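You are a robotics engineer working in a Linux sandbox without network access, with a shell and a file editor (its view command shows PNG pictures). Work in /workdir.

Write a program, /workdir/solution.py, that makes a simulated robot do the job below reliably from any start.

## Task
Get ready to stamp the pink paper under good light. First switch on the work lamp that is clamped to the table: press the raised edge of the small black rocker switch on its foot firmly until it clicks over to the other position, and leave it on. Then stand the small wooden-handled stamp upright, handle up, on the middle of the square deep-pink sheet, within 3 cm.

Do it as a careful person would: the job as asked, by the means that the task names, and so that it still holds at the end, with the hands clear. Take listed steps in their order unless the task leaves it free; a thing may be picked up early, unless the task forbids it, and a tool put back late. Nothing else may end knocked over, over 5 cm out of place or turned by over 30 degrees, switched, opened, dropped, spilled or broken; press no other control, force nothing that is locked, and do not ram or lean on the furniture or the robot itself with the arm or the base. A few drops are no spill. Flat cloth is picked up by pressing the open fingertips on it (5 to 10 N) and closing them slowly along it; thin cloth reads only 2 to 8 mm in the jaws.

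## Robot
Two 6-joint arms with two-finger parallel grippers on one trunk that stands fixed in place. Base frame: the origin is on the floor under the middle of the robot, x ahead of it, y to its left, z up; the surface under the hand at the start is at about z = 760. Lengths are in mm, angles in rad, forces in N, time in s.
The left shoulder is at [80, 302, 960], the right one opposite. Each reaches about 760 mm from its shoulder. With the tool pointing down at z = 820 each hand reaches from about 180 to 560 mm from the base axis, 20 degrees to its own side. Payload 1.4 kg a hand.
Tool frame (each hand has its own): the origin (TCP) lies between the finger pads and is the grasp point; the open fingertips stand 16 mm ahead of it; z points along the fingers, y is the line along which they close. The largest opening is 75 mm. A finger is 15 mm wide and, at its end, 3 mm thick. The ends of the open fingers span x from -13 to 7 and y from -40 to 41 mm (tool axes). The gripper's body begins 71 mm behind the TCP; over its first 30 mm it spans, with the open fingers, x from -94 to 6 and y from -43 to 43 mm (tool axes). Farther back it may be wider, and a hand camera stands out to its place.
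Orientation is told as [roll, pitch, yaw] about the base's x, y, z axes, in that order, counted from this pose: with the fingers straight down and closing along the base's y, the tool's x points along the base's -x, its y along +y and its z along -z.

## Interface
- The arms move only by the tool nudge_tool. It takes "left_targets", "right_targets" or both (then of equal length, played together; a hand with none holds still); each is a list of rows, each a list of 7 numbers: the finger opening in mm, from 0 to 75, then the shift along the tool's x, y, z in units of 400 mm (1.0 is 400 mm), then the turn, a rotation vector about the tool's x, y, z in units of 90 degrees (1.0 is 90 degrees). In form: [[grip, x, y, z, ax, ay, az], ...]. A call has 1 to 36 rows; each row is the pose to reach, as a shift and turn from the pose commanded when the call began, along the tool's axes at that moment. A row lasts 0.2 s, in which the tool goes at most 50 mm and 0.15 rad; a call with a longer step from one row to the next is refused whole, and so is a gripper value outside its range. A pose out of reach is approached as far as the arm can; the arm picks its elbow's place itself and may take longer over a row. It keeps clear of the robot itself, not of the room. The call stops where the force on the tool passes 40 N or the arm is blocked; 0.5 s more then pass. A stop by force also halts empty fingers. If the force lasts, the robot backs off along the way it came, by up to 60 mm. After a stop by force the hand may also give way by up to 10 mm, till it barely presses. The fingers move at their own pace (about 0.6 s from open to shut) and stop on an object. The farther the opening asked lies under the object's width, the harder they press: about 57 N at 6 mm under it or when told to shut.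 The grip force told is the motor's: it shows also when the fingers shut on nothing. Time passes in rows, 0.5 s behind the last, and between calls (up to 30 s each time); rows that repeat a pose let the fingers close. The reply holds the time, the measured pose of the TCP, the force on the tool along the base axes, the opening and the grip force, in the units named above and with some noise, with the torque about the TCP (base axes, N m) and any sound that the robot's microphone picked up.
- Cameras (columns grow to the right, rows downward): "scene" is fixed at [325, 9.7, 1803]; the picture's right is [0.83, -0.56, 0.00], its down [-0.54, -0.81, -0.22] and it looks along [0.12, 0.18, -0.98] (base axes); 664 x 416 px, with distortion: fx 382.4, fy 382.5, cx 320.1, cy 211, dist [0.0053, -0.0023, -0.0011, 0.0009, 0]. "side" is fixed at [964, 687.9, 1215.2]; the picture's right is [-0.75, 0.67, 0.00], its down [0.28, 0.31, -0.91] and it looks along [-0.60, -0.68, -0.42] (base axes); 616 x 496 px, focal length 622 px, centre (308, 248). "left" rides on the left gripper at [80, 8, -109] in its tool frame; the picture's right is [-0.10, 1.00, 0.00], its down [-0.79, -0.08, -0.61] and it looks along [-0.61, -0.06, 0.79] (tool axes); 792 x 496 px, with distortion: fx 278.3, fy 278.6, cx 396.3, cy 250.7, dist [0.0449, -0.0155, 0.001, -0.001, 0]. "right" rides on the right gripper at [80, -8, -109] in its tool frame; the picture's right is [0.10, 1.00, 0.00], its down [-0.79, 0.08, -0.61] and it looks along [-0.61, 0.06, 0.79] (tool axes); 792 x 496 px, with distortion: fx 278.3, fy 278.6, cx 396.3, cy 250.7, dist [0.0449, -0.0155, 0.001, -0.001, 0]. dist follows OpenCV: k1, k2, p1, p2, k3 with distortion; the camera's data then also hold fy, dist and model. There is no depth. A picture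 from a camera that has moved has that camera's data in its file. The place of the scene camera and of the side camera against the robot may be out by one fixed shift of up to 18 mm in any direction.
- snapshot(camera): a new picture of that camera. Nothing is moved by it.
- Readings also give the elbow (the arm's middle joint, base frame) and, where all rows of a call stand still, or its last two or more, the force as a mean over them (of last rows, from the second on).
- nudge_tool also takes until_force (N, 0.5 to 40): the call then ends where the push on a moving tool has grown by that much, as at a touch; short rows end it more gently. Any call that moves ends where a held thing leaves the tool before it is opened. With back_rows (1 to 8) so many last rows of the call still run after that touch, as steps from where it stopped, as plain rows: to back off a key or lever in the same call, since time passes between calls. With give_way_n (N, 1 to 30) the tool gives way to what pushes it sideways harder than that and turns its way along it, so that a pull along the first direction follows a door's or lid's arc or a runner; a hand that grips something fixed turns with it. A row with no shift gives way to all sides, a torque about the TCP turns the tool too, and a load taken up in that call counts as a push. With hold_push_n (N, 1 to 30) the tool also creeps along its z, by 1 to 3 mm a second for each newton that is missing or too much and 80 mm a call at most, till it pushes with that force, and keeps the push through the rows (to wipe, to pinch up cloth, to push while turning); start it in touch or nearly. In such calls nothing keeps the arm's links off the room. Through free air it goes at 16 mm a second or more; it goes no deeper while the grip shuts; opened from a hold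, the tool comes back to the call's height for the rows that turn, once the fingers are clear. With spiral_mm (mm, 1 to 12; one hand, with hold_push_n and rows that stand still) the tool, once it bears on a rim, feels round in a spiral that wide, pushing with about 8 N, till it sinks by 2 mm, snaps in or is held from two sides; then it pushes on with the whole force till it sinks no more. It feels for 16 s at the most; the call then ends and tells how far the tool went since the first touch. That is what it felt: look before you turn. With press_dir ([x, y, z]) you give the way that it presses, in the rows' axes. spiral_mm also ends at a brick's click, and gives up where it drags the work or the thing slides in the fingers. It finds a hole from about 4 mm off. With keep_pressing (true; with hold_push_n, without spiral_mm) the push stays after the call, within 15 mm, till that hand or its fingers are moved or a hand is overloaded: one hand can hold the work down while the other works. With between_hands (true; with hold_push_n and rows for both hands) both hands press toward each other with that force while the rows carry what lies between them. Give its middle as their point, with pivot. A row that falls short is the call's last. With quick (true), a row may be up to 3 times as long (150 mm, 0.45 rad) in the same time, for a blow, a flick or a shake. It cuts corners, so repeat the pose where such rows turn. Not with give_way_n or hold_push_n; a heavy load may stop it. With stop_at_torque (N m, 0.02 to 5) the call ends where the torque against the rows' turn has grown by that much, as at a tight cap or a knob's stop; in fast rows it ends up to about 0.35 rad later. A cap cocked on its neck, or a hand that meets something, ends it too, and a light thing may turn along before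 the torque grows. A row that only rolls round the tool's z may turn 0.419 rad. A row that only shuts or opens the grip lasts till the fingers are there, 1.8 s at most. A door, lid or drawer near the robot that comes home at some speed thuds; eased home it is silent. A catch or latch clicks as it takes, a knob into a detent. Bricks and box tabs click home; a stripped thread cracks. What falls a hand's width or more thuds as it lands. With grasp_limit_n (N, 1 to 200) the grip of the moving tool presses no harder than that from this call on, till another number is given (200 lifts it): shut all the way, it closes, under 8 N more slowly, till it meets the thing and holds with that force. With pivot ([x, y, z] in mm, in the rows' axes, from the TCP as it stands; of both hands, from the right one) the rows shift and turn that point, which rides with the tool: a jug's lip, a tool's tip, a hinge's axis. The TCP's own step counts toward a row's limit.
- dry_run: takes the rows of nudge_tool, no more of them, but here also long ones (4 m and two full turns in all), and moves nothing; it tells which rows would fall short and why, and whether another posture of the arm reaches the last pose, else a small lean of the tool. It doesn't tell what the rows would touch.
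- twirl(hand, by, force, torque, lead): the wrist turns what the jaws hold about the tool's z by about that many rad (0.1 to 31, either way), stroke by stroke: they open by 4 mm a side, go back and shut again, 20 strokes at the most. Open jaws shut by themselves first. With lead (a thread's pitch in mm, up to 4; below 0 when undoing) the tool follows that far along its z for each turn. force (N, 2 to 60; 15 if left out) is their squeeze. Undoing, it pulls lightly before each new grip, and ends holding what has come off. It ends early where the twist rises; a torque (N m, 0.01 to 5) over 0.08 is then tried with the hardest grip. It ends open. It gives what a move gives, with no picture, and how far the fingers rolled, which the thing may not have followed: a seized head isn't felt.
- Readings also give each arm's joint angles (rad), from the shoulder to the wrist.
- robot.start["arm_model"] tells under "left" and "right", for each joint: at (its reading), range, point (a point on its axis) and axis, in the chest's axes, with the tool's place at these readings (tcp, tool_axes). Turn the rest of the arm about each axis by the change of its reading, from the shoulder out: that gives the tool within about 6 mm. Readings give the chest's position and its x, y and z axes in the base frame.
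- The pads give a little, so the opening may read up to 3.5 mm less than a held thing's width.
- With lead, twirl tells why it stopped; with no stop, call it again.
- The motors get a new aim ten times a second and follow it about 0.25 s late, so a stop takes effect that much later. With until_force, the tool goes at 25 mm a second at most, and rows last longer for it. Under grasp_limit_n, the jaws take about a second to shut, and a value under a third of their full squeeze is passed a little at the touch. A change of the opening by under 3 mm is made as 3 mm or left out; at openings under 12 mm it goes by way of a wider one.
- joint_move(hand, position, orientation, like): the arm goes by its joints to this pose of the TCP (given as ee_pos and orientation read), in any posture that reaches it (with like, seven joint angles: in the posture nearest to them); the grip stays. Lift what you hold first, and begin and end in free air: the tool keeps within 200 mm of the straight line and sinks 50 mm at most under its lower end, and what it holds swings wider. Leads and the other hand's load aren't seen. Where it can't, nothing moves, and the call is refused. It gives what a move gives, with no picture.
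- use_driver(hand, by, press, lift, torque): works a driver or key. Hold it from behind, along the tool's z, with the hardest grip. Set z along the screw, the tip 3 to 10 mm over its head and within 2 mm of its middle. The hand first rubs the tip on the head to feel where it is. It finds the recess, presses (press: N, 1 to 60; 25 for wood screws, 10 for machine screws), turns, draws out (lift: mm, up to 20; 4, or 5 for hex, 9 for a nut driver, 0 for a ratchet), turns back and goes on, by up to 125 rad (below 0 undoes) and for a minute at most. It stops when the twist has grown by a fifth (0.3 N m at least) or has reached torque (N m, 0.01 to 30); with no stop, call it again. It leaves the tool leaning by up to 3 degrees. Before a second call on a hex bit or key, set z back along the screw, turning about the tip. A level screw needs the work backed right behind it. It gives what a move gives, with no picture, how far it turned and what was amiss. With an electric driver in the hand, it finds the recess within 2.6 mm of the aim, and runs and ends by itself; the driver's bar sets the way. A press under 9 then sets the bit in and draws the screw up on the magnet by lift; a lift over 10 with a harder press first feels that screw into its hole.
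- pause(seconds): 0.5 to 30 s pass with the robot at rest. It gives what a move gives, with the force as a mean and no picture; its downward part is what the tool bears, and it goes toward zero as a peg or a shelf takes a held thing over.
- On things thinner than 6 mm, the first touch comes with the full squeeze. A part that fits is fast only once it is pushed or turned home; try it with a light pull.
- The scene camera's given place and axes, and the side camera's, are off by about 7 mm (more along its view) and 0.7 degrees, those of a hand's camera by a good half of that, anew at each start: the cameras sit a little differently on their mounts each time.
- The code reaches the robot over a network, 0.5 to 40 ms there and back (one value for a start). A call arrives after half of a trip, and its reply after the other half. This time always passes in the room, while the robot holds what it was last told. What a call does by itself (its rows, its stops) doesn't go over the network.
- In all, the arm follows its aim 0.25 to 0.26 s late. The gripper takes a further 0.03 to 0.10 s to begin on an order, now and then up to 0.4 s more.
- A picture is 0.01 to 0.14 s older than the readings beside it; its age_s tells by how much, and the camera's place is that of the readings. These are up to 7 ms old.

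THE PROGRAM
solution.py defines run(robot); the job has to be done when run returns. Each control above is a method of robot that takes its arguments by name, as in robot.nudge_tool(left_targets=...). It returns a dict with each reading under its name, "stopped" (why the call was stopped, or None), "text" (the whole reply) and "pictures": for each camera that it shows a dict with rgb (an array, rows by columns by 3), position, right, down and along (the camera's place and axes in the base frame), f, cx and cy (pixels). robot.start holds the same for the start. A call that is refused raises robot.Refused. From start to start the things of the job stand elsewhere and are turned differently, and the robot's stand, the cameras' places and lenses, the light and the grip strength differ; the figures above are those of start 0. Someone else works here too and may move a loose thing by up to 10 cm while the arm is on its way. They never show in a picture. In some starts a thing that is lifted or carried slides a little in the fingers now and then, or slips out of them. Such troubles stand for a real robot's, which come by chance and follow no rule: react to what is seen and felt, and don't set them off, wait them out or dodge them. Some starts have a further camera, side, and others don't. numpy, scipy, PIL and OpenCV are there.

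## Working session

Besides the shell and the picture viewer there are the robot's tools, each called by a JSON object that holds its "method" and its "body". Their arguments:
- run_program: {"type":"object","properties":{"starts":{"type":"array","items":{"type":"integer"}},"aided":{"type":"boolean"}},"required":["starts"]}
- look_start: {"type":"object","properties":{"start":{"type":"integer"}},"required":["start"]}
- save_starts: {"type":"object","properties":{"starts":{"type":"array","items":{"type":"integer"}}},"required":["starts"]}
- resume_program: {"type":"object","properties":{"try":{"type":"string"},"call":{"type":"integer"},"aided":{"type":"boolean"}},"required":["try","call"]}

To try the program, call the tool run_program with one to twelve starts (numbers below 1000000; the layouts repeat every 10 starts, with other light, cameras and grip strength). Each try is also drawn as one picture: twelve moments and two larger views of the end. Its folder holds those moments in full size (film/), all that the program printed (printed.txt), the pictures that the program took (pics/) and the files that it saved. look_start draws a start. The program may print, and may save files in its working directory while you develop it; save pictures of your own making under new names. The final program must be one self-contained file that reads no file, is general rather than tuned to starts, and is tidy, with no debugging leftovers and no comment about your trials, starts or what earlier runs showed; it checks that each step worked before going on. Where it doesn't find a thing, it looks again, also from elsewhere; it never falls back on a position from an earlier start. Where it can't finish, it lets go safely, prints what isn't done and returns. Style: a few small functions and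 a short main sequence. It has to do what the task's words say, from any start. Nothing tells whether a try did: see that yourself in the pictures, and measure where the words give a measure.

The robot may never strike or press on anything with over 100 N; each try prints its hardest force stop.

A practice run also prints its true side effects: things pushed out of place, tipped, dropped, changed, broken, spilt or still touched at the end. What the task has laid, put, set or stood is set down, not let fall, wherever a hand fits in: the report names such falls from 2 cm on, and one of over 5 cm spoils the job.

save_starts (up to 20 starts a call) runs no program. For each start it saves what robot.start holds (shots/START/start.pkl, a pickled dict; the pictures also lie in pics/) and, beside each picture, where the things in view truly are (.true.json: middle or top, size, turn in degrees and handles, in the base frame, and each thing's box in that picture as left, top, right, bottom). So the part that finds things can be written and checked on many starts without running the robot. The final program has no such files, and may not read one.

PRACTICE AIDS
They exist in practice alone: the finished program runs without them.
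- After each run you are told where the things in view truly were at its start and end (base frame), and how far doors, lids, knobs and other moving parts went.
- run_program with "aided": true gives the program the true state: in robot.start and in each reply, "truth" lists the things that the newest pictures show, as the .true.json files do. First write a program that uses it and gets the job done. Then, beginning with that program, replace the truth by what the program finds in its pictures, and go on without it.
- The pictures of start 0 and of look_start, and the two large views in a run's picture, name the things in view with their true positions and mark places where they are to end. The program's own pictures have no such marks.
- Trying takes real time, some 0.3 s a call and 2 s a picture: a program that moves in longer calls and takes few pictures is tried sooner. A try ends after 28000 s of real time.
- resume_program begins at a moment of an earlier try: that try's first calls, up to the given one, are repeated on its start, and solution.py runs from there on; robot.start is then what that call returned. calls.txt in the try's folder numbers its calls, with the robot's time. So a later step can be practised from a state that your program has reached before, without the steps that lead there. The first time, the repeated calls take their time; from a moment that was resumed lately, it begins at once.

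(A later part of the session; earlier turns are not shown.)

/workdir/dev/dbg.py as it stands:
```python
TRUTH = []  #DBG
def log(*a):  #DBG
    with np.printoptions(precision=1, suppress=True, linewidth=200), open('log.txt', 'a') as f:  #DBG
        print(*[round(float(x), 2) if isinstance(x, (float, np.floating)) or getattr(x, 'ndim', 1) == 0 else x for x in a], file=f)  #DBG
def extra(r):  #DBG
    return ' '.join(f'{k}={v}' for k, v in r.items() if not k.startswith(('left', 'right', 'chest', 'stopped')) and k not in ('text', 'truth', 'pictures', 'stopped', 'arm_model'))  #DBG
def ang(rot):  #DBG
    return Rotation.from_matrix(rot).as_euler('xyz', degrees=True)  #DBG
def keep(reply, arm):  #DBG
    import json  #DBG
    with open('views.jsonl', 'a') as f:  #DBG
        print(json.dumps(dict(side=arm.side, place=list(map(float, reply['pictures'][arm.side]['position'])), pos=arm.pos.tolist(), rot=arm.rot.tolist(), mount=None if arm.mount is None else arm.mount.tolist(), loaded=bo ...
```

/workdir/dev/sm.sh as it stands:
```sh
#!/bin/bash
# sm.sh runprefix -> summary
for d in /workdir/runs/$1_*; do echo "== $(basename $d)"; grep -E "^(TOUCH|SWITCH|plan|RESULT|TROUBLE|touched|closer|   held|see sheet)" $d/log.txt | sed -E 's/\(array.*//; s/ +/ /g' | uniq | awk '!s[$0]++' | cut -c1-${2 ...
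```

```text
truly, parts that move: lamp switch turns from -12 (shut) to 12 (open) degrees: -12 at the start, -12 to 12 on the way, 12 at the end; left table drawer slides from 0 (shut) to 320 (open) mm: -0 at the start, -0 to -0 on the way, -0 at the end; lamp arm turns from 0 (shut) to 60 (open) degrees: 0 at the start, 0 to 0 on the way, 0 at the end; lamp head turns from 0 (shut) to 45 (open) degrees: 0 at the start, 0 to 0 on the way, 0 at the end; middle table drawer slides from 0 (shut) to 320 (open) mm: 0 at the start, 0 to 0 on the way, 0 at the end; blue ink pad lid turns from 0 (shut) to 125 (open) degrees: -0 at the start, -0 to -0 on the way, -0 at the end; red ink pad lid turns from 0 (shut) to 125 (open) degrees: -0 at the start, -0 to -0 on the way, -0 at the end

start 25: the program ran to its end; ended at 92 s after 59 calls; force stops 0; side effects: none; picture: runs/019_start25/film.png
truly, at the start (base frame, mm): lamp switch middle [485.0, 210.0, 785.0], turned to -12.0 degrees (shut -12.0, open 12.0); star stamp middle [319.0, 107.0, 791.0], turned -70.0 degrees; pink sheet middle [620.0, 60.0, 760.0], its own corners [[540.0, 127.0, 760.0], [553.0, -20.0, 760.0], [700.0, -7.0, 760.0], [687.0, 140.0, 760.0]], 100% lying open; lamp head middle [484.0, -193.0, 1208.0], turned to 0.0 degrees (shut 0.0, open 45.0); lamp arm middle [485.0, 72.0, 1253.0], turned to 0.0 degrees (shut 0.0, open 60.0); pink woven strip middle [475.0, -135.0, 760.0], its own corners [[454.0, -56.0, 760.0], [471.0, -217.0, 760.0], [496.0, -214.0, 760.0], [479.0, -53.0, 760.0]], 100% lying open; orange woven strip middle [505.0, -132.0, 761.0], its own corners [[484.0, -50.0, 761.0], [501.0, -216.0, 761.0], [526.0, -213.0, 761.0], [509.0, -48.0, 761.0]], 100%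 lying open; woven paper mat middle [520.0, -130.0, 761.0], its own corners [[428.0, -64.0, 760.0], [443.0, -214.0, 760.0], [612.0, -196.0, 760.0], [597.0, -47.0, 760.0]], 100% lying open; purple woven strip middle [535.0, -129.0, 761.0], its own corners [[514.0, -49.0, 760.0], [531.0, -210.0, 760.0], [556.0, -208.0, 760.0], [539.0, -47.0, 760.0]], 100% lying open; green paper offcut middle [435.0, -275.0, 761.0], its own corners [[415.0, -246.0, 761.0], [445.0, -309.0, 762.0], [455.0, -304.0, 762.0], [426.0, -241.0, 761.0]], 100% lying open; white woven strip middle [565.0, -125.0, 761.0], its own corners [[544.0, -44.0, 761.0], [561.0, -209.0, 761.0], [586.0, -207.0, 760.0], [568.0, -42.0, 760.0]], 100% lying open; pink paper offcut middle [485.0, -265.0, 761.0], its own corners [[491.0, -237.0, 761.0], [463.0, -284.0, 761.0], [480.0, -294.0, 761.0], [507.0, -246.0, 761.0]], 100% lying open
truly, at the end (base frame, mm): lamp switch middle [485.0, 209.0, 785.0], turned to 12.0 degrees (shut -12.0, open 12.0); star stamp middle [610.0, 52.0, 791.0], turned -114.0 degrees; pink sheet middle [621.0, 60.0, 760.0], its own corners [[543.0, 129.0, 760.0], [553.0, -19.0, 760.0], [700.0, -8.0, 760.0], [690.0, 139.0, 760.0]], 100% lying open; green paper offcut middle [435.0, -275.0, 761.0], its own corners [[415.0, -246.0, 761.0], [445.0, -309.0, 762.0], [455.0, -304.0, 762.0], [426.0, -241.0, 761.0]], 100% lying open; pink paper offcut middle [485.0, -265.0, 761.0], its own corners [[491.0, -237.0, 761.0], [463.0, -284.0, 761.0], [480.0, -294.0, 761.0], [507.0, -246.0, 761.0]], 100% lying open; folded white sheet middle [514.0, -562.0, 762.0], its own corners [[567.0, -449.0, 760.0], [607.0, -653.0, 760.0], [606.0, -654.0, 761.0], [563.0, -448.0, 761.0]], 52% lying open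; purple paper offcut middle [545.0, -288.0, 761.0], its own corners [[521.0, -289.0, 761.0], [563.0, -304.0, 762.0], [569.0, -288.0, 762.0], [527.0, -272.0, 761.0]], 100% lying open; pink woven strip middle [475.0, -135.0, 760.0], its own corners [[454.0, -56.0, 760.0], [471.0, -217.0, 760.0], [496.0, -214.0, 760.0], [479.0, -53.0, 760.0]], 100% lying open; artificial rose posy middle [656.0, -360.0, 781.0], turned -90.0 degrees; orange woven strip middle [505.0, -132.0, 761.0], its own corners [[484.0, -50.0, 761.0], [501.0, -216.0, 761.0], [526.0, -213.0, 761.0], [509.0, -48.0, 761.0]], 100% lying open; woven paper mat middle [520.0, -130.0, 761.0], its own corners [[428.0, -64.0, 760.0], [443.0, -214.0, 760.0], [612.0, -196.0, 760.0], [597.0, -47.0, 760.0]], 100% lying open; purple woven strip middle [535.0, -129.0, 761.0], its own corners [[514.0, -49.0, 760.0], [531.0, -210.0, 760.0], [556.0, -208.0, 760.0], [539.0, -47.0, 760.0]], 100% lying open; lamp head middle [484.0, -193.0, 1208.0], turned to 0.0 degrees (shut 0.0, open 45.0); white woven strip middle [565.0, -125.0, 761.0], its own corners [[544.0, -44.0, 761.0], [561.0, -209.0, 761.0], [586.0, -207.0, 760.0], [568.0, -42.0, 760.0]], 100% lying open
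truly, parts that move: lamp switch turns from -12 (shut) to 12 (open) degrees: -12 at the start, -12 to 12 on the way, 12 at the end; lamp head turns from 0 (shut) to 45 (open) degrees: 0 at the start, 0 to 0 on the way, 0 at the end; lamp arm turns from 0 (shut) to 60 (open) degrees: 0 at the start, 0 to 0 on the way, 0 at the end; blue ink pad lid turns from 0 (shut) to 125 (open) degrees: -0 at the start, -0 to -0 on the way, -0 at the end
stand_stamp: the left arm has no clear way

start 26: the program ran to its end; ended at 82 s after 51 calls; force stops 0; side effects: none; picture: runs/019_start26/film.png
truly, at the start (base frame, mm): lamp switch middle [585.0, 10.0, 785.0], turned to -12.0 degrees (shut -12.0, open 12.0); star stamp middle [316.0, -154.0, 791.0], turned 113.0 degrees; pink sheet middle [720.0, -140.0, 760.0], its own corners [[640.0, -73.0, 760.0], [653.0, -220.0, 760.0], [800.0, -207.0, 760.0], [787.0, -60.0, 760.0]], 100% lying open; lamp arm middle [585.0, -128.0, 1253.0], turned to 0.0 degrees (shut 0.0, open 60.0); left table drawer middle [420.0, -260.0, 660.0], slid to -0.0 (shut 0.0, open 320.0); pink woven strip middle [575.0, -335.0, 760.0], its own corners [[554.0, -256.0, 760.0], [571.0, -417.0, 760.0], [596.0, -414.0, 760.0], [579.0, -253.0, 760.0]], 100% lying open; lamp head middle [584.0, -393.0, 1208.0], turned to 0.0 degrees (shut 0.0, open 45.0); orange woven strip middle [605.0, -332.0, 761.0], its own corners [[584.0, -250.0, 761.0], [601.0, -416.0, 761.0], [626.0, -413.0, 761.0], [609.0, -248.0, 761.0]], 100% lying open
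truly, at the end (base frame, mm): lamp switch middle [585.0, 9.0, 785.0], turned to 12.0 degrees (shut -12.0, open 12.0); star stamp middle [712.0, -141.0, 791.0], turned 69.0 degrees; pink sheet middle [722.0, -140.0, 760.0], its own corners [[641.0, -74.0, 760.0], [656.0, -221.0, 760.0], [803.0, -205.0, 760.0], [788.0, -58.0, 760.0]], 100% lying open; green paper offcut middle [535.0, -475.0, 761.0], its own corners [[515.0, -446.0, 761.0], [544.0, -509.0, 762.0], [555.0, -504.0, 762.0], [526.0, -441.0, 761.0]], 100% lying open; left table drawer middle [420.0, -260.0, 660.0], slid to -0.0 (shut 0.0, open 320.0); pink woven strip middle [575.0, -335.0, 760.0], its own corners [[554.0, -256.0, 760.0], [571.0, -417.0, 760.0], [596.0, -414.0, 760.0], [579.0, -253.0, 760.0]], 100% lying open; pink paper offcut middle [585.0, -465.0, 761.0], its own corners [[591.0, -437.0, 761.0], [563.0, -484.0, 761.0], [580.0, -494.0, 761.0], [607.0, -446.0, 761.0]], 100% lying open; orange woven strip middle [605.0, -332.0, 761.0], its own corners [[584.0, -250.0, 761.0], [601.0, -416.0, 761.0], [626.0, -413.0, 761.0], [609.0, -248.0, 761.0]], 100% lying open; woven paper mat middle [620.0, -330.0, 761.0], its own corners [[528.0, -264.0, 760.0], [543.0, -414.0, 760.0], [712.0, -396.0, 760.0], [697.0, -247.0, 760.0]], 100% lying open; purple woven strip middle [635.0, -329.0, 761.0], its own corners [[614.0, -249.0, 760.0], [631.0, -410.0, 760.0], [656.0, -408.0, 760.0], [639.0, -247.0, 760.0]], 100% lying open; purple paper offcut middle [645.0, -488.0, 761.0], its own corners [[621.0, -489.0, 761.0], [663.0, -504.0, 762.0], [669.0, -488.0, 762.0], [627.0, -472.0, 761.0]], 100% lying open; white woven strip middle [665.0, -325.0, 761.0], its own corners [[644.0, -244.0, 761.0], [661.0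, -409.0, 761.0], [686.0, -407.0, 760.0], [668.0, -242.0, 760.0]], 100% lying open; lamp head middle [584.0, -393.0, 1208.0], turned to 0.0 degrees (shut 0.0, open 45.0)
truly, parts that move: lamp switch turns from -12 (shut) to 12 (open) degrees: -12 at the start, -12 to 12 on the way, 12 at the end; lamp arm turns from 0 (shut) to 60 (open) degrees: 0 at the start, 0 to 0 on the way, 0 at the end; left table drawer slides from 0 (shut) to 320 (open) mm: -0 at the start, -0 to -0 on the way, -0 at the end; lamp head turns from 0 (shut) to 45 (open) degrees: 0 at the start, 0 to 0 on the way, 0 at the end; middle table drawer slides from 0 (shut) to 320 (open) mm: 0 at the start, 0 to 0 on the way, 0 at the end; blue ink pad lid turns from 0 (shut) to 125 (open) degrees: -0 at the start, -0 to -0 on the way, -0 at the end

start 28: the program ran to its end; ended at 81 s after 55 calls; force stops 0; side effects: none; picture: runs/019_start28/film.png
truly, at the start (base frame, mm): lamp switch middle [485.0, 261.0, 785.0], turned to -12.0 degrees (shut -12.0, open 12.0); star stamp middle [392.0, 97.0, 791.0], turned 16.0 degrees; pink sheet middle [620.0, 110.0, 760.0], its own corners [[540.0, 177.0, 760.0], [553.0, 30.0, 760.0], [700.0, 43.0, 760.0], [687.0, 190.0, 760.0]], 100% lying open; green paper offcut middle [435.0, -225.0, 761.0], its own corners [[415.0, -196.0, 761.0], [445.0, -259.0, 762.0], [455.0, -254.0, 762.0], [426.0, -191.0, 761.0]], 100% lying open; pink paper offcut middle [485.0, -215.0, 761.0], its own corners [[491.0, -187.0, 761.0], [463.0, -234.0, 761.0], [480.0, -244.0, 761.0], [507.0, -196.0, 761.0]], 100% lying open; purple paper offcut middle [545.0, -238.0, 761.0], its own corners [[521.0, -239.0, 761.0], [563.0, -254.0, 762.0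], [569.0, -237.0, 762.0], [527.0, -222.0, 761.0]], 100% lying open; pink woven strip middle [475.0, -85.0, 760.0], its own corners [[454.0, -5.0, 760.0], [471.0, -167.0, 760.0], [496.0, -164.0, 760.0], [479.0, -3.0, 760.0]], 100% lying open; artificial rose posy middle [656.0, -310.0, 781.0], turned -90.0 degrees; orange woven strip middle [505.0, -82.0, 761.0], its own corners [[484.0, 0.0, 761.0], [501.0, -165.0, 761.0], [526.0, -163.0, 761.0], [509.0, 2.0, 761.0]], 100% lying open; folded white sheet middle [514.0, -512.0, 762.0], its own corners [[567.0, -399.0, 760.0], [607.0, -602.0, 760.0], [606.0, -604.0, 761.0], [563.0, -398.0, 761.0]], 52% lying open; woven paper mat middle [520.0, -80.0, 761.0], its own corners [[428.0, -14.0, 760.0], [443.0, -163.0, 760.0], [612.0, -146.0, 760.0], [597.0, 4.0, 760.0]], 100% lying open; purple woven strip middle [535.0, -78.0, 761.0], its own corners [[514.0, 1.0, 760.0], [531.0, -160.0, 760.0], [556.0, -158.0, 760.0], [539.0, 3.0, 760.0]], 100% lying open; white woven strip middle [565.0, -75.0, 761.0], its own corners [[544.0, 6.0, 761.0], [561.0, -159.0, 761.0], [586.0, -156.0, 760.0], [568.0, 9.0, 760.0]], 100% lying open; lamp arm middle [485.0, 122.0, 1253.0], turned to 0.0 degrees (shut 0.0, open 60.0); lamp head middle [484.0, -143.0, 1208.0], turned to 0.0 degrees (shut 0.0, open 45.0); eraser middle [725.0, -430.0, 766.0], turned -110.0 degrees
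truly, at the end (base frame, mm): lamp switch middle [485.0, 259.0, 785.0], turned to 12.0 degrees (shut -12.0, open 12.0); star stamp middle [611.0, 113.0, 791.0], turned 29.0 degrees; pink sheet middle [622.0, 109.0, 760.0], its own corners [[542.0, 176.0, 760.0], [556.0, 29.0, 760.0], [703.0, 43.0, 760.0], [689.0, 190.0, 760.0]], 100% lying open; green paper offcut middle [435.0, -225.0, 761.0], its own corners [[415.0, -196.0, 761.0], [445.0, -259.0, 762.0], [455.0, -254.0, 762.0], [426.0, -191.0, 761.0]], 100% lying open; folded white sheet middle [514.0, -512.0, 762.0], its own corners [[567.0, -399.0, 760.0], [607.0, -602.0, 760.0], [606.0, -604.0, 761.0], [563.0, -398.0, 761.0]], 52% lying open; pink paper offcut middle [485.0, -215.0, 761.0], its own corners [[491.0, -187.0, 761.0], [463.0, -234.0, 761.0], [480.0, -244.0, 761.0], [507.0, -196.0, 761.0]], 100% lying open; purple paper offcut middle [545.0, -238.0, 761.0], its own corners [[521.0, -239.0, 761.0], [563.0, -254.0, 762.0], [569.0, -237.0, 762.0], [527.0, -222.0, 761.0]], 100% lying open; artificial rose posy middle [656.0, -310.0, 781.0], turned -90.0 degrees; pink woven strip middle [475.0, -85.0, 760.0], its own corners [[454.0, -5.0, 760.0], [471.0, -167.0, 760.0], [496.0, -164.0, 760.0], [479.0, -3.0, 760.0]], 100% lying open; orange woven strip middle [505.0, -82.0, 761.0], its own corners [[484.0, 0.0, 761.0], [501.0, -165.0, 761.0], [526.0, -163.0, 761.0], [509.0, 2.0, 761.0]], 100% lying open; red mechanical pencil middle [554.0, -687.0, 764.0], turned 114.0 degrees; woven paper mat middle [520.0, -80.0, 761.0], its own corners [[428.0, -14.0, 760.0], [443.0, -163.0, 760.0], [612.0, -146.0, 760.0], [597.0, 4.0, 760.0]], 100% lying open; purple woven strip middle [535.0, -78.0, 761.0], its own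 corners [[514.0, 1.0, 760.0], [531.0, -160.0, 760.0], [556.0, -158.0, 760.0], [539.0, 3.0, 760.0]], 100% lying open; lamp head middle [484.0, -143.0, 1208.0], turned to 0.0 degrees (shut 0.0, open 45.0); pencil button middle [620.0, -660.0, 766.0], slid to -0.0 (shut 0.0, open 2.0)
truly, parts that move: lamp switch turns from -12 (shut) to 12 (open) degrees: -12 at the start, -12 to 12 on the way, 12 at the end; lamp arm turns from 0 (shut) to 60 (open) degrees: 0 at the start, 0 to 0 on the way, 0 at the end; lamp head turns from 0 (shut) to 45 (open) degrees: 0 at the start, 0 to 0 on the way, 0 at the end; pencil button slides from 0 (shut) to 2 (open) mm: -0 at the start, -0 to -0 on the way, -0 at the end; blue ink pad lid turns from 0 (shut) to 125 (open) degrees: -0 at the start, -0 to -0 on the way, -0 at the end

start 29: the program ran to its end; ended at 63 s after 37 calls; force stops 0; side effects: none; picture: runs/019_start29/film.png
truly, at the start (base frame, mm): lamp switch middle [485.0, 261.0, 785.0], turned to -12.0 degrees (shut -12.0, open 12.0); star stamp middle [251.0, -82.0, 791.0], turned -32.0 degrees; pink sheet middle [620.0, 110.0, 760.0], its own corners [[540.0, 177.0, 760.0], [553.0, 30.0, 760.0], [700.0, 43.0, 760.0], [687.0, 190.0, 760.0]], 100% lying open; green paper offcut middle [435.0, -225.0, 761.0], its own corners [[415.0, -196.0, 761.0], [445.0, -259.0, 762.0], [455.0, -254.0, 762.0], [426.0, -191.0, 761.0]], 100% lying open; pink paper offcut middle [485.0, -215.0, 761.0], its own corners [[491.0, -187.0, 761.0], [463.0, -234.0, 761.0], [480.0, -244.0, 761.0], [507.0, -196.0, 761.0]], 100% lying open; purple paper offcut middle [545.0, -238.0, 761.0], its own corners [[521.0, -239.0, 761.0], [563.0, -254.0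, 762.0], [569.0, -237.0, 762.0], [527.0, -222.0, 761.0]], 100% lying open; pink woven strip middle [475.0, -85.0, 760.0], its own corners [[454.0, -5.0, 760.0], [471.0, -167.0, 760.0], [496.0, -164.0, 760.0], [479.0, -3.0, 760.0]], 100% lying open; artificial rose posy middle [656.0, -310.0, 781.0], turned -90.0 degrees; folded white sheet middle [514.0, -512.0, 762.0], its own corners [[567.0, -399.0, 760.0], [607.0, -602.0, 760.0], [606.0, -604.0, 761.0], [563.0, -398.0, 761.0]], 52% lying open; orange woven strip middle [505.0, -82.0, 761.0], its own corners [[484.0, 0.0, 761.0], [501.0, -165.0, 761.0], [526.0, -163.0, 761.0], [509.0, 2.0, 761.0]], 100% lying open; woven paper mat middle [520.0, -80.0, 761.0], its own corners [[428.0, -14.0, 760.0], [443.0, -163.0, 760.0], [612.0, -146.0, 760.0], [597.0, 4.0, 760.0]], 100% lying open; purple woven strip middle [535.0, -78.0, 761.0], its own corners [[514.0, 1.0, 760.0], [531.0, -160.0, 760.0], [556.0, -158.0, 760.0], [539.0, 3.0, 760.0]], 100% lying open; white woven strip middle [565.0, -75.0, 761.0], its own corners [[544.0, 6.0, 761.0], [561.0, -159.0, 761.0], [586.0, -156.0, 760.0], [568.0, 9.0, 760.0]], 100% lying open; lamp arm middle [485.0, 122.0, 1253.0], turned to 0.0 degrees (shut 0.0, open 60.0); lamp head middle [484.0, -143.0, 1208.0], turned to 0.0 degrees (shut 0.0, open 45.0); eraser middle [725.0, -430.0, 766.0], turned -110.0 degrees
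truly, at the end (base frame, mm): lamp switch middle [485.0, 259.0, 785.0], turned to 12.0 degrees (shut -12.0, open 12.0); star stamp middle [188.0, -42.0, 791.0], turned -26.0 degrees; pink sheet middle [620.0, 110.0, 760.0], its own corners [[540.0, 177.0, 760.0], [553.0, 30.0, 760.0], [700.0, 43.0, 760.0], [687.0, 190.0, 760.0]], 100% lying open; green paper offcut middle [435.0, -225.0, 761.0], its own corners [[415.0, -196.0, 761.0], [445.0, -259.0, 762.0], [455.0, -254.0, 762.0], [426.0, -191.0, 761.0]], 100% lying open; folded white sheet middle [514.0, -512.0, 762.0], its own corners [[567.0, -399.0, 760.0], [607.0, -602.0, 760.0], [606.0, -604.0, 761.0], [563.0, -398.0, 761.0]], 52% lying open; pink paper offcut middle [485.0, -215.0, 761.0], its own corners [[491.0, -187.0, 761.0], [463.0, -234.0, 761.0], [480.0, -244.0, 761.0], [507.0, -196.0, 761.0]], 100% lying open; purple paper offcut middle [545.0, -238.0, 761.0], its own corners [[521.0, -239.0, 761.0], [563.0, -254.0, 762.0], [569.0, -237.0, 762.0], [527.0, -222.0, 761.0]], 100% lying open; artificial rose posy middle [656.0, -310.0, 781.0], turned -90.0 degrees; pink woven strip middle [475.0, -85.0, 760.0], its own corners [[454.0, -5.0, 760.0], [471.0, -167.0, 760.0], [496.0, -164.0, 760.0], [479.0, -3.0, 760.0]], 100% lying open; red mechanical pencil middle [554.0, -687.0, 764.0], turned 114.0 degrees; orange woven strip middle [505.0, -82.0, 761.0], its own corners [[484.0, 0.0, 761.0], [501.0, -165.0, 761.0], [526.0, -163.0, 761.0], [509.0, 2.0, 761.0]], 100% lying open; woven paper mat middle [520.0, -80.0, 761.0], its own corners [[428.0, -14.0, 760.0], [443.0, -163.0, 760.0], [612.0, -146.0, 760.0], [597.0, 4.0, 760.0]], 100% lying open; purple woven strip middle [535.0, -78.0, 761.0], its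 own corners [[514.0, 1.0, 760.0], [531.0, -160.0, 760.0], [556.0, -158.0, 760.0], [539.0, 3.0, 760.0]], 100% lying open; pencil button middle [620.0, -660.0, 766.0], slid to -0.0 (shut 0.0, open 2.0); lamp head middle [484.0, -143.0, 1208.0], turned to 0.0 degrees (shut 0.0, open 45.0)
truly, parts that move: lamp switch turns from -12 (shut) to 12 (open) degrees: -12 at the start, -12 to 12 on the way, 12 at the end; lamp arm turns from 0 (shut) to 60 (open) degrees: 0 at the start, 0 to 0 on the way, 0 at the end; lamp head turns from 0 (shut) to 45 (open) degrees: 0 at the start, 0 to 0 on the way, 0 at the end; pencil button slides from 0 (shut) to 2 (open) mm: -0 at the start, -0 to -0 on the way, -0 at the end
stand_stamp: the stamp is not where it was seen
stand_stamp: the stamp is out of reach
stand_stamp: the stamp is out of reach
stand_stamp: the stamp is out of reach
stand_stamp: the stamp is out of reach
stand_stamp: the stamp is out of reach
stand_stamp: the stamp is out of reach
stand_stamp: the stamp is out of reach
Not done: the stamp does not stand on the middle of the pink sheet.

start 30: the program ran to its end; ended at 74 s after 49 calls; force stops 0; side effects: none; picture: runs/019_start30/film.png
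truly, at the start (base frame, mm): lamp switch middle [635.0, 361.0, 785.0], turned to -12.0 degrees (shut -12.0, open 12.0); star stamp middle [389.0, 64.0, 791.0], turned 9.0 degrees; pink sheet middle [770.0, 210.0, 760.0], its own corners [[690.0, 277.0, 760.0], [703.0, 130.0, 760.0], [850.0, 143.0, 760.0], [837.0, 290.0, 760.0]], 100% lying open; middle table drawer middle [470.0, -400.0, 660.0], slid to 0.0 (shut 0.0, open 320.0); green paper offcut middle [585.0, -125.0, 761.0], its own corners [[565.0, -96.0, 761.0], [595.0, -159.0, 762.0], [605.0, -154.0, 762.0], [576.0, -91.0, 761.0]], 100% lying open; folded white sheet middle [664.0, -412.0, 762.0], its own corners [[717.0, -299.0, 760.0], [757.0, -502.0, 760.0], [756.0, -504.0, 761.0], [713.0, -298.0, 761.0]], 52% lying open; pink paper offcut middle [635.0, -115.0, 761.0], its own corners [[641.0, -87.0, 761.0], [613.0, -134.0, 761.0], [630.0, -144.0, 761.0], [657.0, -96.0, 761.0]], 100% lying open; purple paper offcut middle [695.0, -138.0, 761.0], its own corners [[671.0, -139.0, 761.0], [713.0, -154.0, 762.0], [719.0, -137.0, 762.0], [677.0, -122.0, 761.0]], 100% lying open; pink woven strip middle [625.0, 15.0, 760.0], its own corners [[604.0, 95.0, 760.0], [621.0, -67.0, 760.0], [646.0, -64.0, 760.0], [629.0, 97.0, 760.0]], 100% lying open; artificial rose posy middle [806.0, -210.0, 781.0], turned -90.0 degrees; lamp arm middle [635.0, 222.0, 1253.0], turned to 0.0 degrees (shut 0.0, open 60.0); left table drawer middle [470.0, 90.0, 660.0], slid to -0.0 (shut 0.0, open 320.0); orange woven strip middle [655.0, 18.0, 761.0], its own corners [[634.0, 100.0, 761.0], [651.0, -65.0, 761.0], [676.0, -63.0, 761.0], [659.0, 102.0, 761.0]], 100% lying open; woven paper mat middle [670.0, 20.0, 761.0], its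 own corners [[578.0, 86.0, 760.0], [593.0, -63.0, 760.0], [762.0, -46.0, 760.0], [747.0, 104.0, 760.0]], 100% lying open; red mechanical pencil middle [704.0, -587.0, 764.0], turned 114.0 degrees
truly, at the end (base frame, mm): lamp switch middle [635.0, 359.0, 785.0], turned to 11.7 degrees (shut -12.0, open 12.0); star stamp middle [753.0, 213.0, 791.0], turned 34.0 degrees; pink sheet middle [769.0, 206.0, 760.0], its own corners [[691.0, 275.0, 760.0], [700.0, 128.0, 760.0], [848.0, 137.0, 760.0], [839.0, 284.0, 760.0]], 100% lying open; middle table drawer middle [470.0, -400.0, 660.0], slid to 0.0 (shut 0.0, open 320.0); folded white sheet middle [664.0, -412.0, 762.0], its own corners [[717.0, -299.0, 760.0], [757.0, -502.0, 760.0], [756.0, -504.0, 761.0], [713.0, -298.0, 761.0]], 52% lying open; left table drawer middle [470.0, 90.0, 660.0], slid to -0.0 (shut 0.0, open 320.0); green paper offcut middle [585.0, -125.0, 761.0], its own corners [[565.0, -96.0, 761.0], [595.0, -159.0, 762.0], [605.0, -154.0, 762.0], [576.0, -91.0, 761.0]], 100% lying open
truly, parts that move: lamp switch turns from -12 (shut) to 12 (open) degrees: -12 at the start, -12 to 11.8 on the way, 11.7 at the end; middle table drawer slides from 0 (shut) to 320 (open) mm: 0 at the start, 0 to 0 on the way, 0 at the end; lamp arm turns from 0 (shut) to 60 (open) degrees: 0 at the start, 0 to 0 on the way, 0 at the end; left table drawer slides from 0 (shut) to 320 (open) mm: -0 at the start, -0 to -0 on the way, -0 at the end; lamp head turns from 0 (shut) to 45 (open) degrees: 0 at the start, 0 to 0 on the way, 0 at the end; blue ink pad lid turns from 0 (shut) to 125 (open) degrees: -0 at the start, -0 to -0 on the way, -0 at the end
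```

```bash
cd /workdir; dev/sm.sh 019 | grep -vE "^(closer|plan press|see sheet)"
```

```text
== 019_start12
TOUCH [ 1.6 0.5 -4.4] tip [ 3.9 -6.7 27.4] 0.72 [-11.6]
SWITCH click angle 18.59 0.77 [12.0]
plan carry left 1 0 55.8 36.0 -54.1 -21.69
 held [-5.2 -0.5 7.4] [-2. 1.6 44.5] 0.84 [([604.0, 80.0, 812.0], 1)]
touched 0.3
RESULT [-10.4 4.2 -0.4] [-2.8 0.4 -8. ] 0.75 0.84 true [-11. 6. 31.]
== 019_start17
TOUCH [-0.5 -0.9 -2.1] tip [ 1.9 -9.8 30.2] 0.68 [-11.5]
SWITCH click angle 18.91 0.77 [12.0]
plan carry left 1 0 53.6 57.0 -47.27 -26.11
 held [-2.7 -2.5 10.1] [14.1 -2.6 73.4] 0.74 [([645.0, 19.0, 812.0], 2)]
touched 1.0
RESULT [ -3.3 -11. 0.8] [ 0.7 -13.4 -1.9] 0.62 0.78 true [ -4. -11. 31.]
== 019_start18
TOUCH [ 2.8 0.2 -3.2] tip [ 5.2 -8.4 28.1] 0.75 [-11.6]
TOUCH [ 5.2 -0.1 1.3] tip [ 6.2 -8. 31.8] 0.78 [-11.9]
TOUCH [ 6.3 -1.3 3.7] tip [ 7.5 -8.5 34.3] 0.78 [-11.9]
SWITCH click angle 11.07 0.78 [12.0]
plan carry left 1 0 59.0 30.0 -31.67 -18.64
 held [-2.3 0.2 4.7] [-5.6 -0.6 26.9] 0.74 [([597.0, 118.0, 813.0], 0)]
touched 0.2
RESULT [-16.7 8. -1. ] [-11.5 5.9 -7.1] 0.75 0.84 true [-16. 9. 31.]
== 019_start21
TOUCH [ 1.5 0.1 -4. ] tip [ 1.4 -10.2 28. ] 0.72 [-11.6]
SWITCH click angle 17.33 0.81 [12.0]
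plan carry left 1 0 57.8 36.0 -49.43 -21.51
 held [-5.1 -0.5 12.2] [-4.9 3.6 -7.3] 0.87 [([595.0, 69.0, 816.0], 2)]
touched -1.2
RESULT [-12.3 -7. 0.7] [ -4.8 -11.1 -8.1] 0.81 0.83 true [-14. -6. 31.]
== 019_start23
TOUCH [-0.1 -0.9 -3.5] tip [ 1.1 -8.9 29.4] 0.76 [-0.9]
SWITCH click angle 7.91 0.68 [12.0]
plan carry right 1 0 30.67 60.0 18.89 21.2
 held [-3.9 1.2 7.1] [-6.5 2.1 62.1] 0.85 [([696.0, -52.0, 825.0], 3)]
touched 2.1
RESULT [-7. -4.1 -0.3] [ 0.4 -1.2 -3.9] 0.77 0.81 true [-8. -4. 31.]
== 019_start25
TOUCH [ 0.9 -1.2 -5.2] tip [ 4.8 -9.9 25.7] 0.71 [-11.6]
SWITCH click angle 20.29 0.82 [12.0]
plan carry left 1 0 55.2 39.0 -46.48 -23.16
TROUBLE the left arm has no clear way
plan carry right 1 0 52.2 54.0 73.4 32.89
 held [-1.8 1.2 6.9] [-1.7 0.2 71.3] 0.87 [([594.0, 41.0, 813.0], 2)]
touched -0.3
RESULT [-8. -5.8 0.2] [-6.2 -4.6 -1.2] 0.78 0.82 true [-11. -8. 31.]
== 019_start26
TOUCH [-1.2 -0.3 -2.4] tip [ 1.2 -12.2 30.5] 0.7 [-10.4]
SWITCH click angle 10.09 0.77 [12.0]
plan carry right 1 0 47.6 57.0 60.58 14.39
 held [-6.5 0.4 7.1] [ 1. 3.8 72. ] 0.88 [([694.0, -147.0, 808.0], 2)]
touched 4.7
RESULT [-7.9 -0.6 -0.2] [ 1.4 1.8 -5.3] 0.76 0.76 true [-10. -1. 31.]
== 019_start28
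TOUCH [ 1.6 0. -2.4] tip [ 3.7 -8.4 28.6] 0.74 [-10.8]
SWITCH click angle 12.44 0.77 [12.0]
plan carry left 1 0 58.4 33.0 -34.33 -20.83
 held [-4.8 -0.5 8.3] [-3.8 0.6 31.6] 0.85 [([600.0, 120.0, 812.0], 1)]
touched 0.8
RESULT [-11.2 2.9 -0.5] [-6.4 0.4 -5.9] 0.74 0.83 true [-11. 4. 31.]
== 019_start29
TOUCH [-0.4 0.4 -3. ] tip [-0.2 -7.2 28.7] 0.76 [-11.4]
SWITCH click angle 12.13 0.8 [12.0]
plan carry left 1 0 41.55 45.0 -123.52 -17.53
TROUBLE the stamp is not where it was seen
TROUBLE the stamp is out of reach
== 019_start30
TOUCH [-0.5 -0.7 -5.1] tip [ 1.1 -7.3 27.7] 0.74 [11.8]
SWITCH click angle 8.2 0.7 [11.7]
plan carry left 1 0 16.83 60.0 -38.29 -9.62
 held [-3.6 -1.1 7.5] [-3.7 -3.7 34.6] 0.86 [([746.0, 218.0, 814.0], 4)]
touched 1.7
RESULT [-15.9 7. 0. ] [-14.5 6.7 -0.8] 0.71 0.83 true [-16. 7. 31.]
```

```bash
cd /workdir; ls; ls dev runs; cat dev/mk.sh; cat dev/see.py
```

```text
__pycache__
dev
pics
runs
shots
solution.py
start0
summ.py
dev:
crop.py
cube.py
dbg.py
dims.py
e2.py
errs.py
exp1.py
fing.py
fp.py
gal.py
hues.py
job.py
job_v2.py
job_v3.py
kin.py
lg.sh
mk.sh
move.py
move_v1.py
move_v2.py
move_v3.py
ov.py
pr.sh
rim.py
rv.py
see.py
see_v1.py
see_v2.py
see_v3.py
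sm.sh
t1.py
t10.py
t11.py
t2.py
t3.py
t4.py
t5.py
t6.py
t7.py
t8.py
t9.py
tp2.py
tplan.py
track.py
tsee.py
util.py

runs:
002_start1
003_start1
004_start0
004_start1
005_start0
005_start1
006_start3
006_start4
006_start9
007_start4
008_start4
009_start0
009_start4
010_start4
011_start2
011_start5
011_start6
011_start7
011_start8
012_start5
013_start5
014_start10
014_start11
014_start13
014_start14
014_start19
014_start22
015_start0
015_start1
015_start14
015_start3
016_start14
017_start0
017_start1
017_start14
017_start3
018_start15
018_start16
018_start20
018_start24
018_start27
018_start33
019_start12
019_start17
019_start18
019_start21
019_start23
019_start25
019_start26
019_start28
019_start29
019_start30
#!/bin/bash
cd /workdir/dev; cat see.py dbg.py move.py job.py $1 > ../solution.py; python3 -m py_compile ../solution.py && wc -l ../solution.py
import itertools
from collections import namedtuple
from contextlib import suppress

import cv2
import numpy as np
from scipy.ndimage import map_coordinates
from scipy.optimize import least_squares
from scipy.spatial.transform import Rotation

TABLE = 760.0
UP = np.array([0.0, 0.0, 1.0])
FLAT = 1 - UP
norm = np.linalg.norm


def unit(v):
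    return v / norm(v, axis=-1, keepdims=True)


def dot(a, b):
    return (a * b).sum(-1, keepdims=True)


def turn(axes, degrees):
    return Rotation.from_euler(axes, degrees, degrees=True).as_matrix()


def bearing(v):
    return np.degrees(np.arctan2(v[1], v[0]))


def upright(rot):
    return turn("z", bearing(rot[:, 0]))


def box(*sides):
    return np.array(list(itertools.product(*sides)), float)


def lathe(*profile):
    a = np.linspace(0, 2 * np.pi, 24, endpoint=False)
    return np.vstack([np.c_[r * np.cos(a), r * np.sin(a), np.full(24, z)] for r, z in profile])


Shape = namedtuple("Shape", "name parts yaws enough rods", defaults=((), 0, ()))
Seen = namedtuple("Seen", "pos rot score")

ROCKER = Shape("switch", [(box((-6.8, 6.8), (-10.2, 10.2), (-2.7, 2.7)), "black")])
ROCKER_MIDDLE = 26.2 * UP
LAMP = Shape("lamp", [(box((-29, 29), (-25, 98), (0, 20)), "white"),
                      (ROCKER.parts[0][0] @ turn("x", -12).T + ROCKER_MIDDLE + [0, 0.7, 0], "black")], range(0, 360, 15), 0.6,
             [((0, 50, 0), (0, 50, 495), 26), ((0, 50, 495), (0, -380, 495), 32), ((-60, -403, 455), (60, -403, 455), 70)])
RAISED_EDGE = np.array([1, -8.5, 31])
STAMP = Shape("stamp", [(box((-17, 17), (-17, 17), (1, 16)), "wood"), (lathe((6, 16), (5.5, 28)), "brown"),
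                        (lathe((5.5, 28), (12.5, 51), (11, 57), (6, 62)), "brown")], range(0, 90, 15), 0.5,
              [((0, 0, 10), (0, 0, 35), 30)])
KNOB = 52 * UP
SHEET = Shape("pink sheet", [(box((-74, 74), (-74, 74), (0,)), "pink")], range(0, 90, 15), 0.6)
FINGER = np.array([(6, 37.8, 15), (6, 40, 15), (-4, 37.5, 15), (6, 43.5, -4), (-20, 37.7, -2)])
FINGERTIP = np.array([1, 0, 15])
PADS = np.array([-2.5, 0, 2])
FINGERS = Shape("fingers", [(FINGER, "black"), (FINGER * [1, -1, 1], "black")], enough=0.4)


class View:
    """A picture freed of distortion and colour cast, with a map for each colour that is looked for."""

    def __init__(self, picture, shift=0, fixed=True):
        self.fixed = fixed
        self.place = np.array(picture["position"]) + shift
        self.axes = np.array([picture["right"], picture["down"], picture["along"]])
        self.focal = np.array([picture["f"], picture.get("fy", picture["f"])])
        self.centre = np.array([picture["cx"], picture["cy"]])
        lens = np.vstack([np.c_[np.diag(self.focal), self.centre], UP])
        rgb = cv2.undistort(picture["rgb"], lens, np.array(picture.get("dist", [0.0] * 5), float))
        rgb = cv2.GaussianBlur(rgb.astype(np.float32), (0, 0), 0.7) + 2
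        lit = rgb[rgb.mean(2) > 40][::7]
        self.rgb = rgb = rgb / np.median(lit / lit.mean(1, keepdims=True), 0)
        hue, sat, val = cv2.split(cv2.cvtColor(rgb, cv2.COLOR_RGB2HSV))
        coloured = sat * val > 14
        white = np.sqrt(rgb.min(2) / 150)
        maps = {"pink": coloured & (hue > 312) & (hue < 348) & (sat > 0.33),
                "brown": coloured & (hue > 5) & (hue < 24.5) & (sat > 0.33) & (sat < 1.22 - hue / 55),
                "wood": coloured & (hue > 24.5) & (hue < 47) & (sat > 0.2) & (sat < 0.75),
                "white": white, "black": -white}
        self.maps = {name: m.astype(np.float32) for name, m in maps.items()}

    def pixels(self, points):
        local = (points - self.place) @ self.axes.T
        return self.centre + self.focal * local[..., :2] / np.maximum(local[..., 2:], 5)

    def ray(self, pixel):
        return unit(np.append((pixel - self.centre) / self.focal, 1) @ self.axes)

    def scale(self, point):
        return self.focal[0] / max((point - self.place) @ self.axes[2], 50)


def likeness(view, shape, pos, rot):
    """How well the picture matches the shape drawn at this pose, from 0 to 1."""
    outlines = [view.pixels(pos + corners @ rot.T) for corners, _ in shape.parts]
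    rim = int(np.clip(0.1 * np.ptp(shape.parts[0][0][:, 0]) * view.scale(pos) + 2, 3, 20))
    low = np.maximum(np.vstack(outlines).min(0) - rim, 0).astype(int)
    high = np.minimum(np.vstack(outlines).max(0) + rim + 2, view.rgb.shape[1::-1]).astype(int)
    if (high - low).min() < 8:
        return 0
    colours = list(dict.fromkeys(colour for _, colour in shape.parts))
    label = np.zeros((high - low)[::-1], np.uint8)
    for outline, (_, colour) in zip(outlines, shape.parts):
        hull = cv2.convexHull(np.round(8 * (outline - low)).astype(np.int32))
        cv2.fillConvexPoly(label, hull, 1 + colours.index(colour), shift=3)
    scores = []
    for k, colour in enumerate(colours):
        inside = (label == k + 1).astype(np.uint8)
        near = cv2.dilate(inside, np.ones((2 * rim + 1,) * 2, np.uint8)) > 0
        seen = view.maps[colour][low[1]:high[1], low[0]:high[0]][near]
        if inside.sum() < 8 or inside[near].all() or seen.std() < 0.03:
            return 0
        scores.append(max(np.corrcoef(inside[near], seen)[0, 1], 0))
    return np.prod(scores) ** (1 / len(scores))


def edges(view, corners, image, reach):
    """Points on a convex part's outline, their normals in the picture and the edge pixels found nearby."""
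    ring = corners[cv2.convexHull(view.pixels(corners).astype(np.float32), returnPoints=False).ravel()]
    ring = np.vstack([ring, ring[:1]])
    length = np.append(0, np.cumsum(norm(np.diff(ring, axis=0), axis=1)))
    at = np.linspace(0, length[-1], 70, endpoint=False)
    points, ahead = (np.stack([np.interp(s, length, c) for c in ring.T], 1) for s in (at, at + 0.05))
    pixels = view.pixels(points)
    normals = unit((view.pixels(ahead) - pixels) @ [[0, -1], [1, 0]] + 1e-9)
    steps = np.arange(-reach - 1, reach + 1.01, 0.25)
    across = pixels[:, None] + steps[:, None] * normals[:, None]
    values = np.stack([map_coordinates(c, across.T[::-1], order=1, cval=np.nan).T for c in cv2.split(image)])
    drop = np.nan_to_num(values[..., :-8] - values[..., 8:])
    drop = drop[0] if image.ndim == 2 else norm(drop, axis=0) / 100
    best = (drop * (1 - 0.3 * abs(steps[4:-4]) / reach)).argmax(1)
    top = drop[np.arange(len(best)), best]
    weight = np.maximum(drop - 0.6 * top[:, None], 0) * (abs(np.arange(drop.shape[1]) - best[:, None]) < 7) + 1e-9
    found = pixels + normals * (weight @ steps[4:-4] / weight.sum(1))[:, None]
    good = (top > 0.12) & (best > 0) & (best < drop.shape[1] - 1)
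    return points[good], normals[good], found[good]


def fit(view, shape, guess, doubt, slack):
    """Slide and turn the shape from a guess, known within doubt (mm, rad), till its outline lies on the edges."""
    def posed(x):
        return guess.pos + x[:3], Rotation.from_rotvec(x[3:]).as_matrix() @ guess.rot

    def misfit(x):
        pos, rot = posed(x)
        off = ((view.pixels(pos + points @ rot.T) - pixels) * normals).sum(1) / (reach / 4)
        return np.append(np.arcsinh(off) * np.sqrt(30 / len(off)), x / doubt)

    x = np.zeros(6)
    for reach in [*np.geomspace(max(slack * view.scale(guess.pos), 3), 2.5, 4), 2]:
        pos, rot = posed(x)
        found = [edges(view, pos + corners @ rot.T, view.maps[colour] if reach > 2 else view.rgb, reach)
                 for corners, colour in shape.parts]
        points, normals, pixels = (np.vstack(f) for f in zip(*found))
        if len(points) < 15:
            return guess._replace(score=0)
        points = (points - pos) @ rot
        x = least_squares(misfit, x, x_scale=[1, 1, 1, 0.01, 0.01, 0.01], max_nfev=12).x
    return Seen(*posed(x), likeness(view, shape, *posed(x)))


def blobs(view, colour):
    """Middles and areas of the patches of a colour; black ones count only on white and off the gripper's body."""
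    mask = view.maps[colour] > 0.5
    if colour == "black":
        white = view.maps["white"]
        size = int(22 * view.focal[0] / max(view.place[2] - TABLE, 120)) | 1
        around = cv2.morphologyEx(white, cv2.MORPH_CLOSE, np.ones((size + 4, size + 4), np.uint8))
        mask = (white < 0.83 * around) & (around > 0.5)
        if not view.fixed:
            mask[int(view.centre[1] + 0.3 * view.focal[1]):] = False
    _, _, stats, centres = cv2.connectedComponentsWithStats(mask.astype(np.uint8))
    return [(c, area) for c, area in zip(centres[1:], stats[1:, 4]) if area > 8]


def rated(view, shape, pos, rot):
    """A pose with its likeness, which is 0 where the thing would not be on the table."""
    on_table = abs(pos[2] - TABLE) < (30 if view.fixed else 15 + 0.13 * norm(pos - view.place))
    return Seen(pos, rot, likeness(view, shape, pos, rot) if on_table and 150 < pos[0] < 950 and abs(pos[1]) < 700 else 0)


def best(seen):
    return max(seen, key=lambda s: s.score, default=Seen(np.zeros(3), np.eye(3), 0))


def refine(view, shape, guess):
    """Improve a guess by ever smaller shifts and turns, then fit it to the edges."""
    ways = np.eye(3)[:2] if view.fixed else np.vstack([view.axes[:2], 2 * unit(guess.pos - view.place)])
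    size = np.ptp(shape.parts[0][0][:, 0])
    for share in (0.2, 0.2, 0.2, 0.1, 0.1, 0.1, 0.05, 0.05):
        poses = [(guess.pos + share * size * way, guess.rot) for way in [*ways, *-ways]]
        poses += [(guess.pos, turn("z", share * way) @ guess.rot) for way in (-60, 0, 60)]
        guess = best(rated(view, shape, *pose) for pose in poses)
    doubt = [100, 100, 6, 0.01, 0.01, 1] if view.fixed else [100, 100, 20, 0.05, 0.05, 1]
    return rated(view, shape, *fit(view, shape, guess, doubt, 0.15 * size)[:2])


def search(view, shape, near=None):
    """The best match of a shape in a picture; near is where it is expected."""
    corners, colour = shape.parts[-1]
    middle = corners[:, 2].mean() * UP
    guesses = []
    for pixel, area in blobs(view, colour):
        ray = view.ray(pixel)
        to_table = (TABLE + middle[2] - view.place[2]) / min(ray[2], -0.01)
        for distance in [to_table, norm(near.pos + middle - view.place)] if near else [to_table]:
            pos = view.place + distance * ray - middle
            expected = cv2.contourArea(cv2.convexHull(view.pixels(pos + corners).astype(np.float32)))
            if 0.15 < area / (expected + 1) < 2.5:
                guesses.append(best(rated(view, shape, pos, rot) for rot in turn("z", np.c_[shape.yaws])))
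    guesses = sorted((g for g in guesses if g.score), key=lambda g: -g.score)[:4]
    if near:
        guesses.append(Seen(near.pos, upright(near.rot), 0))
    return best(refine(view, shape, guess) for guess in guesses)
```

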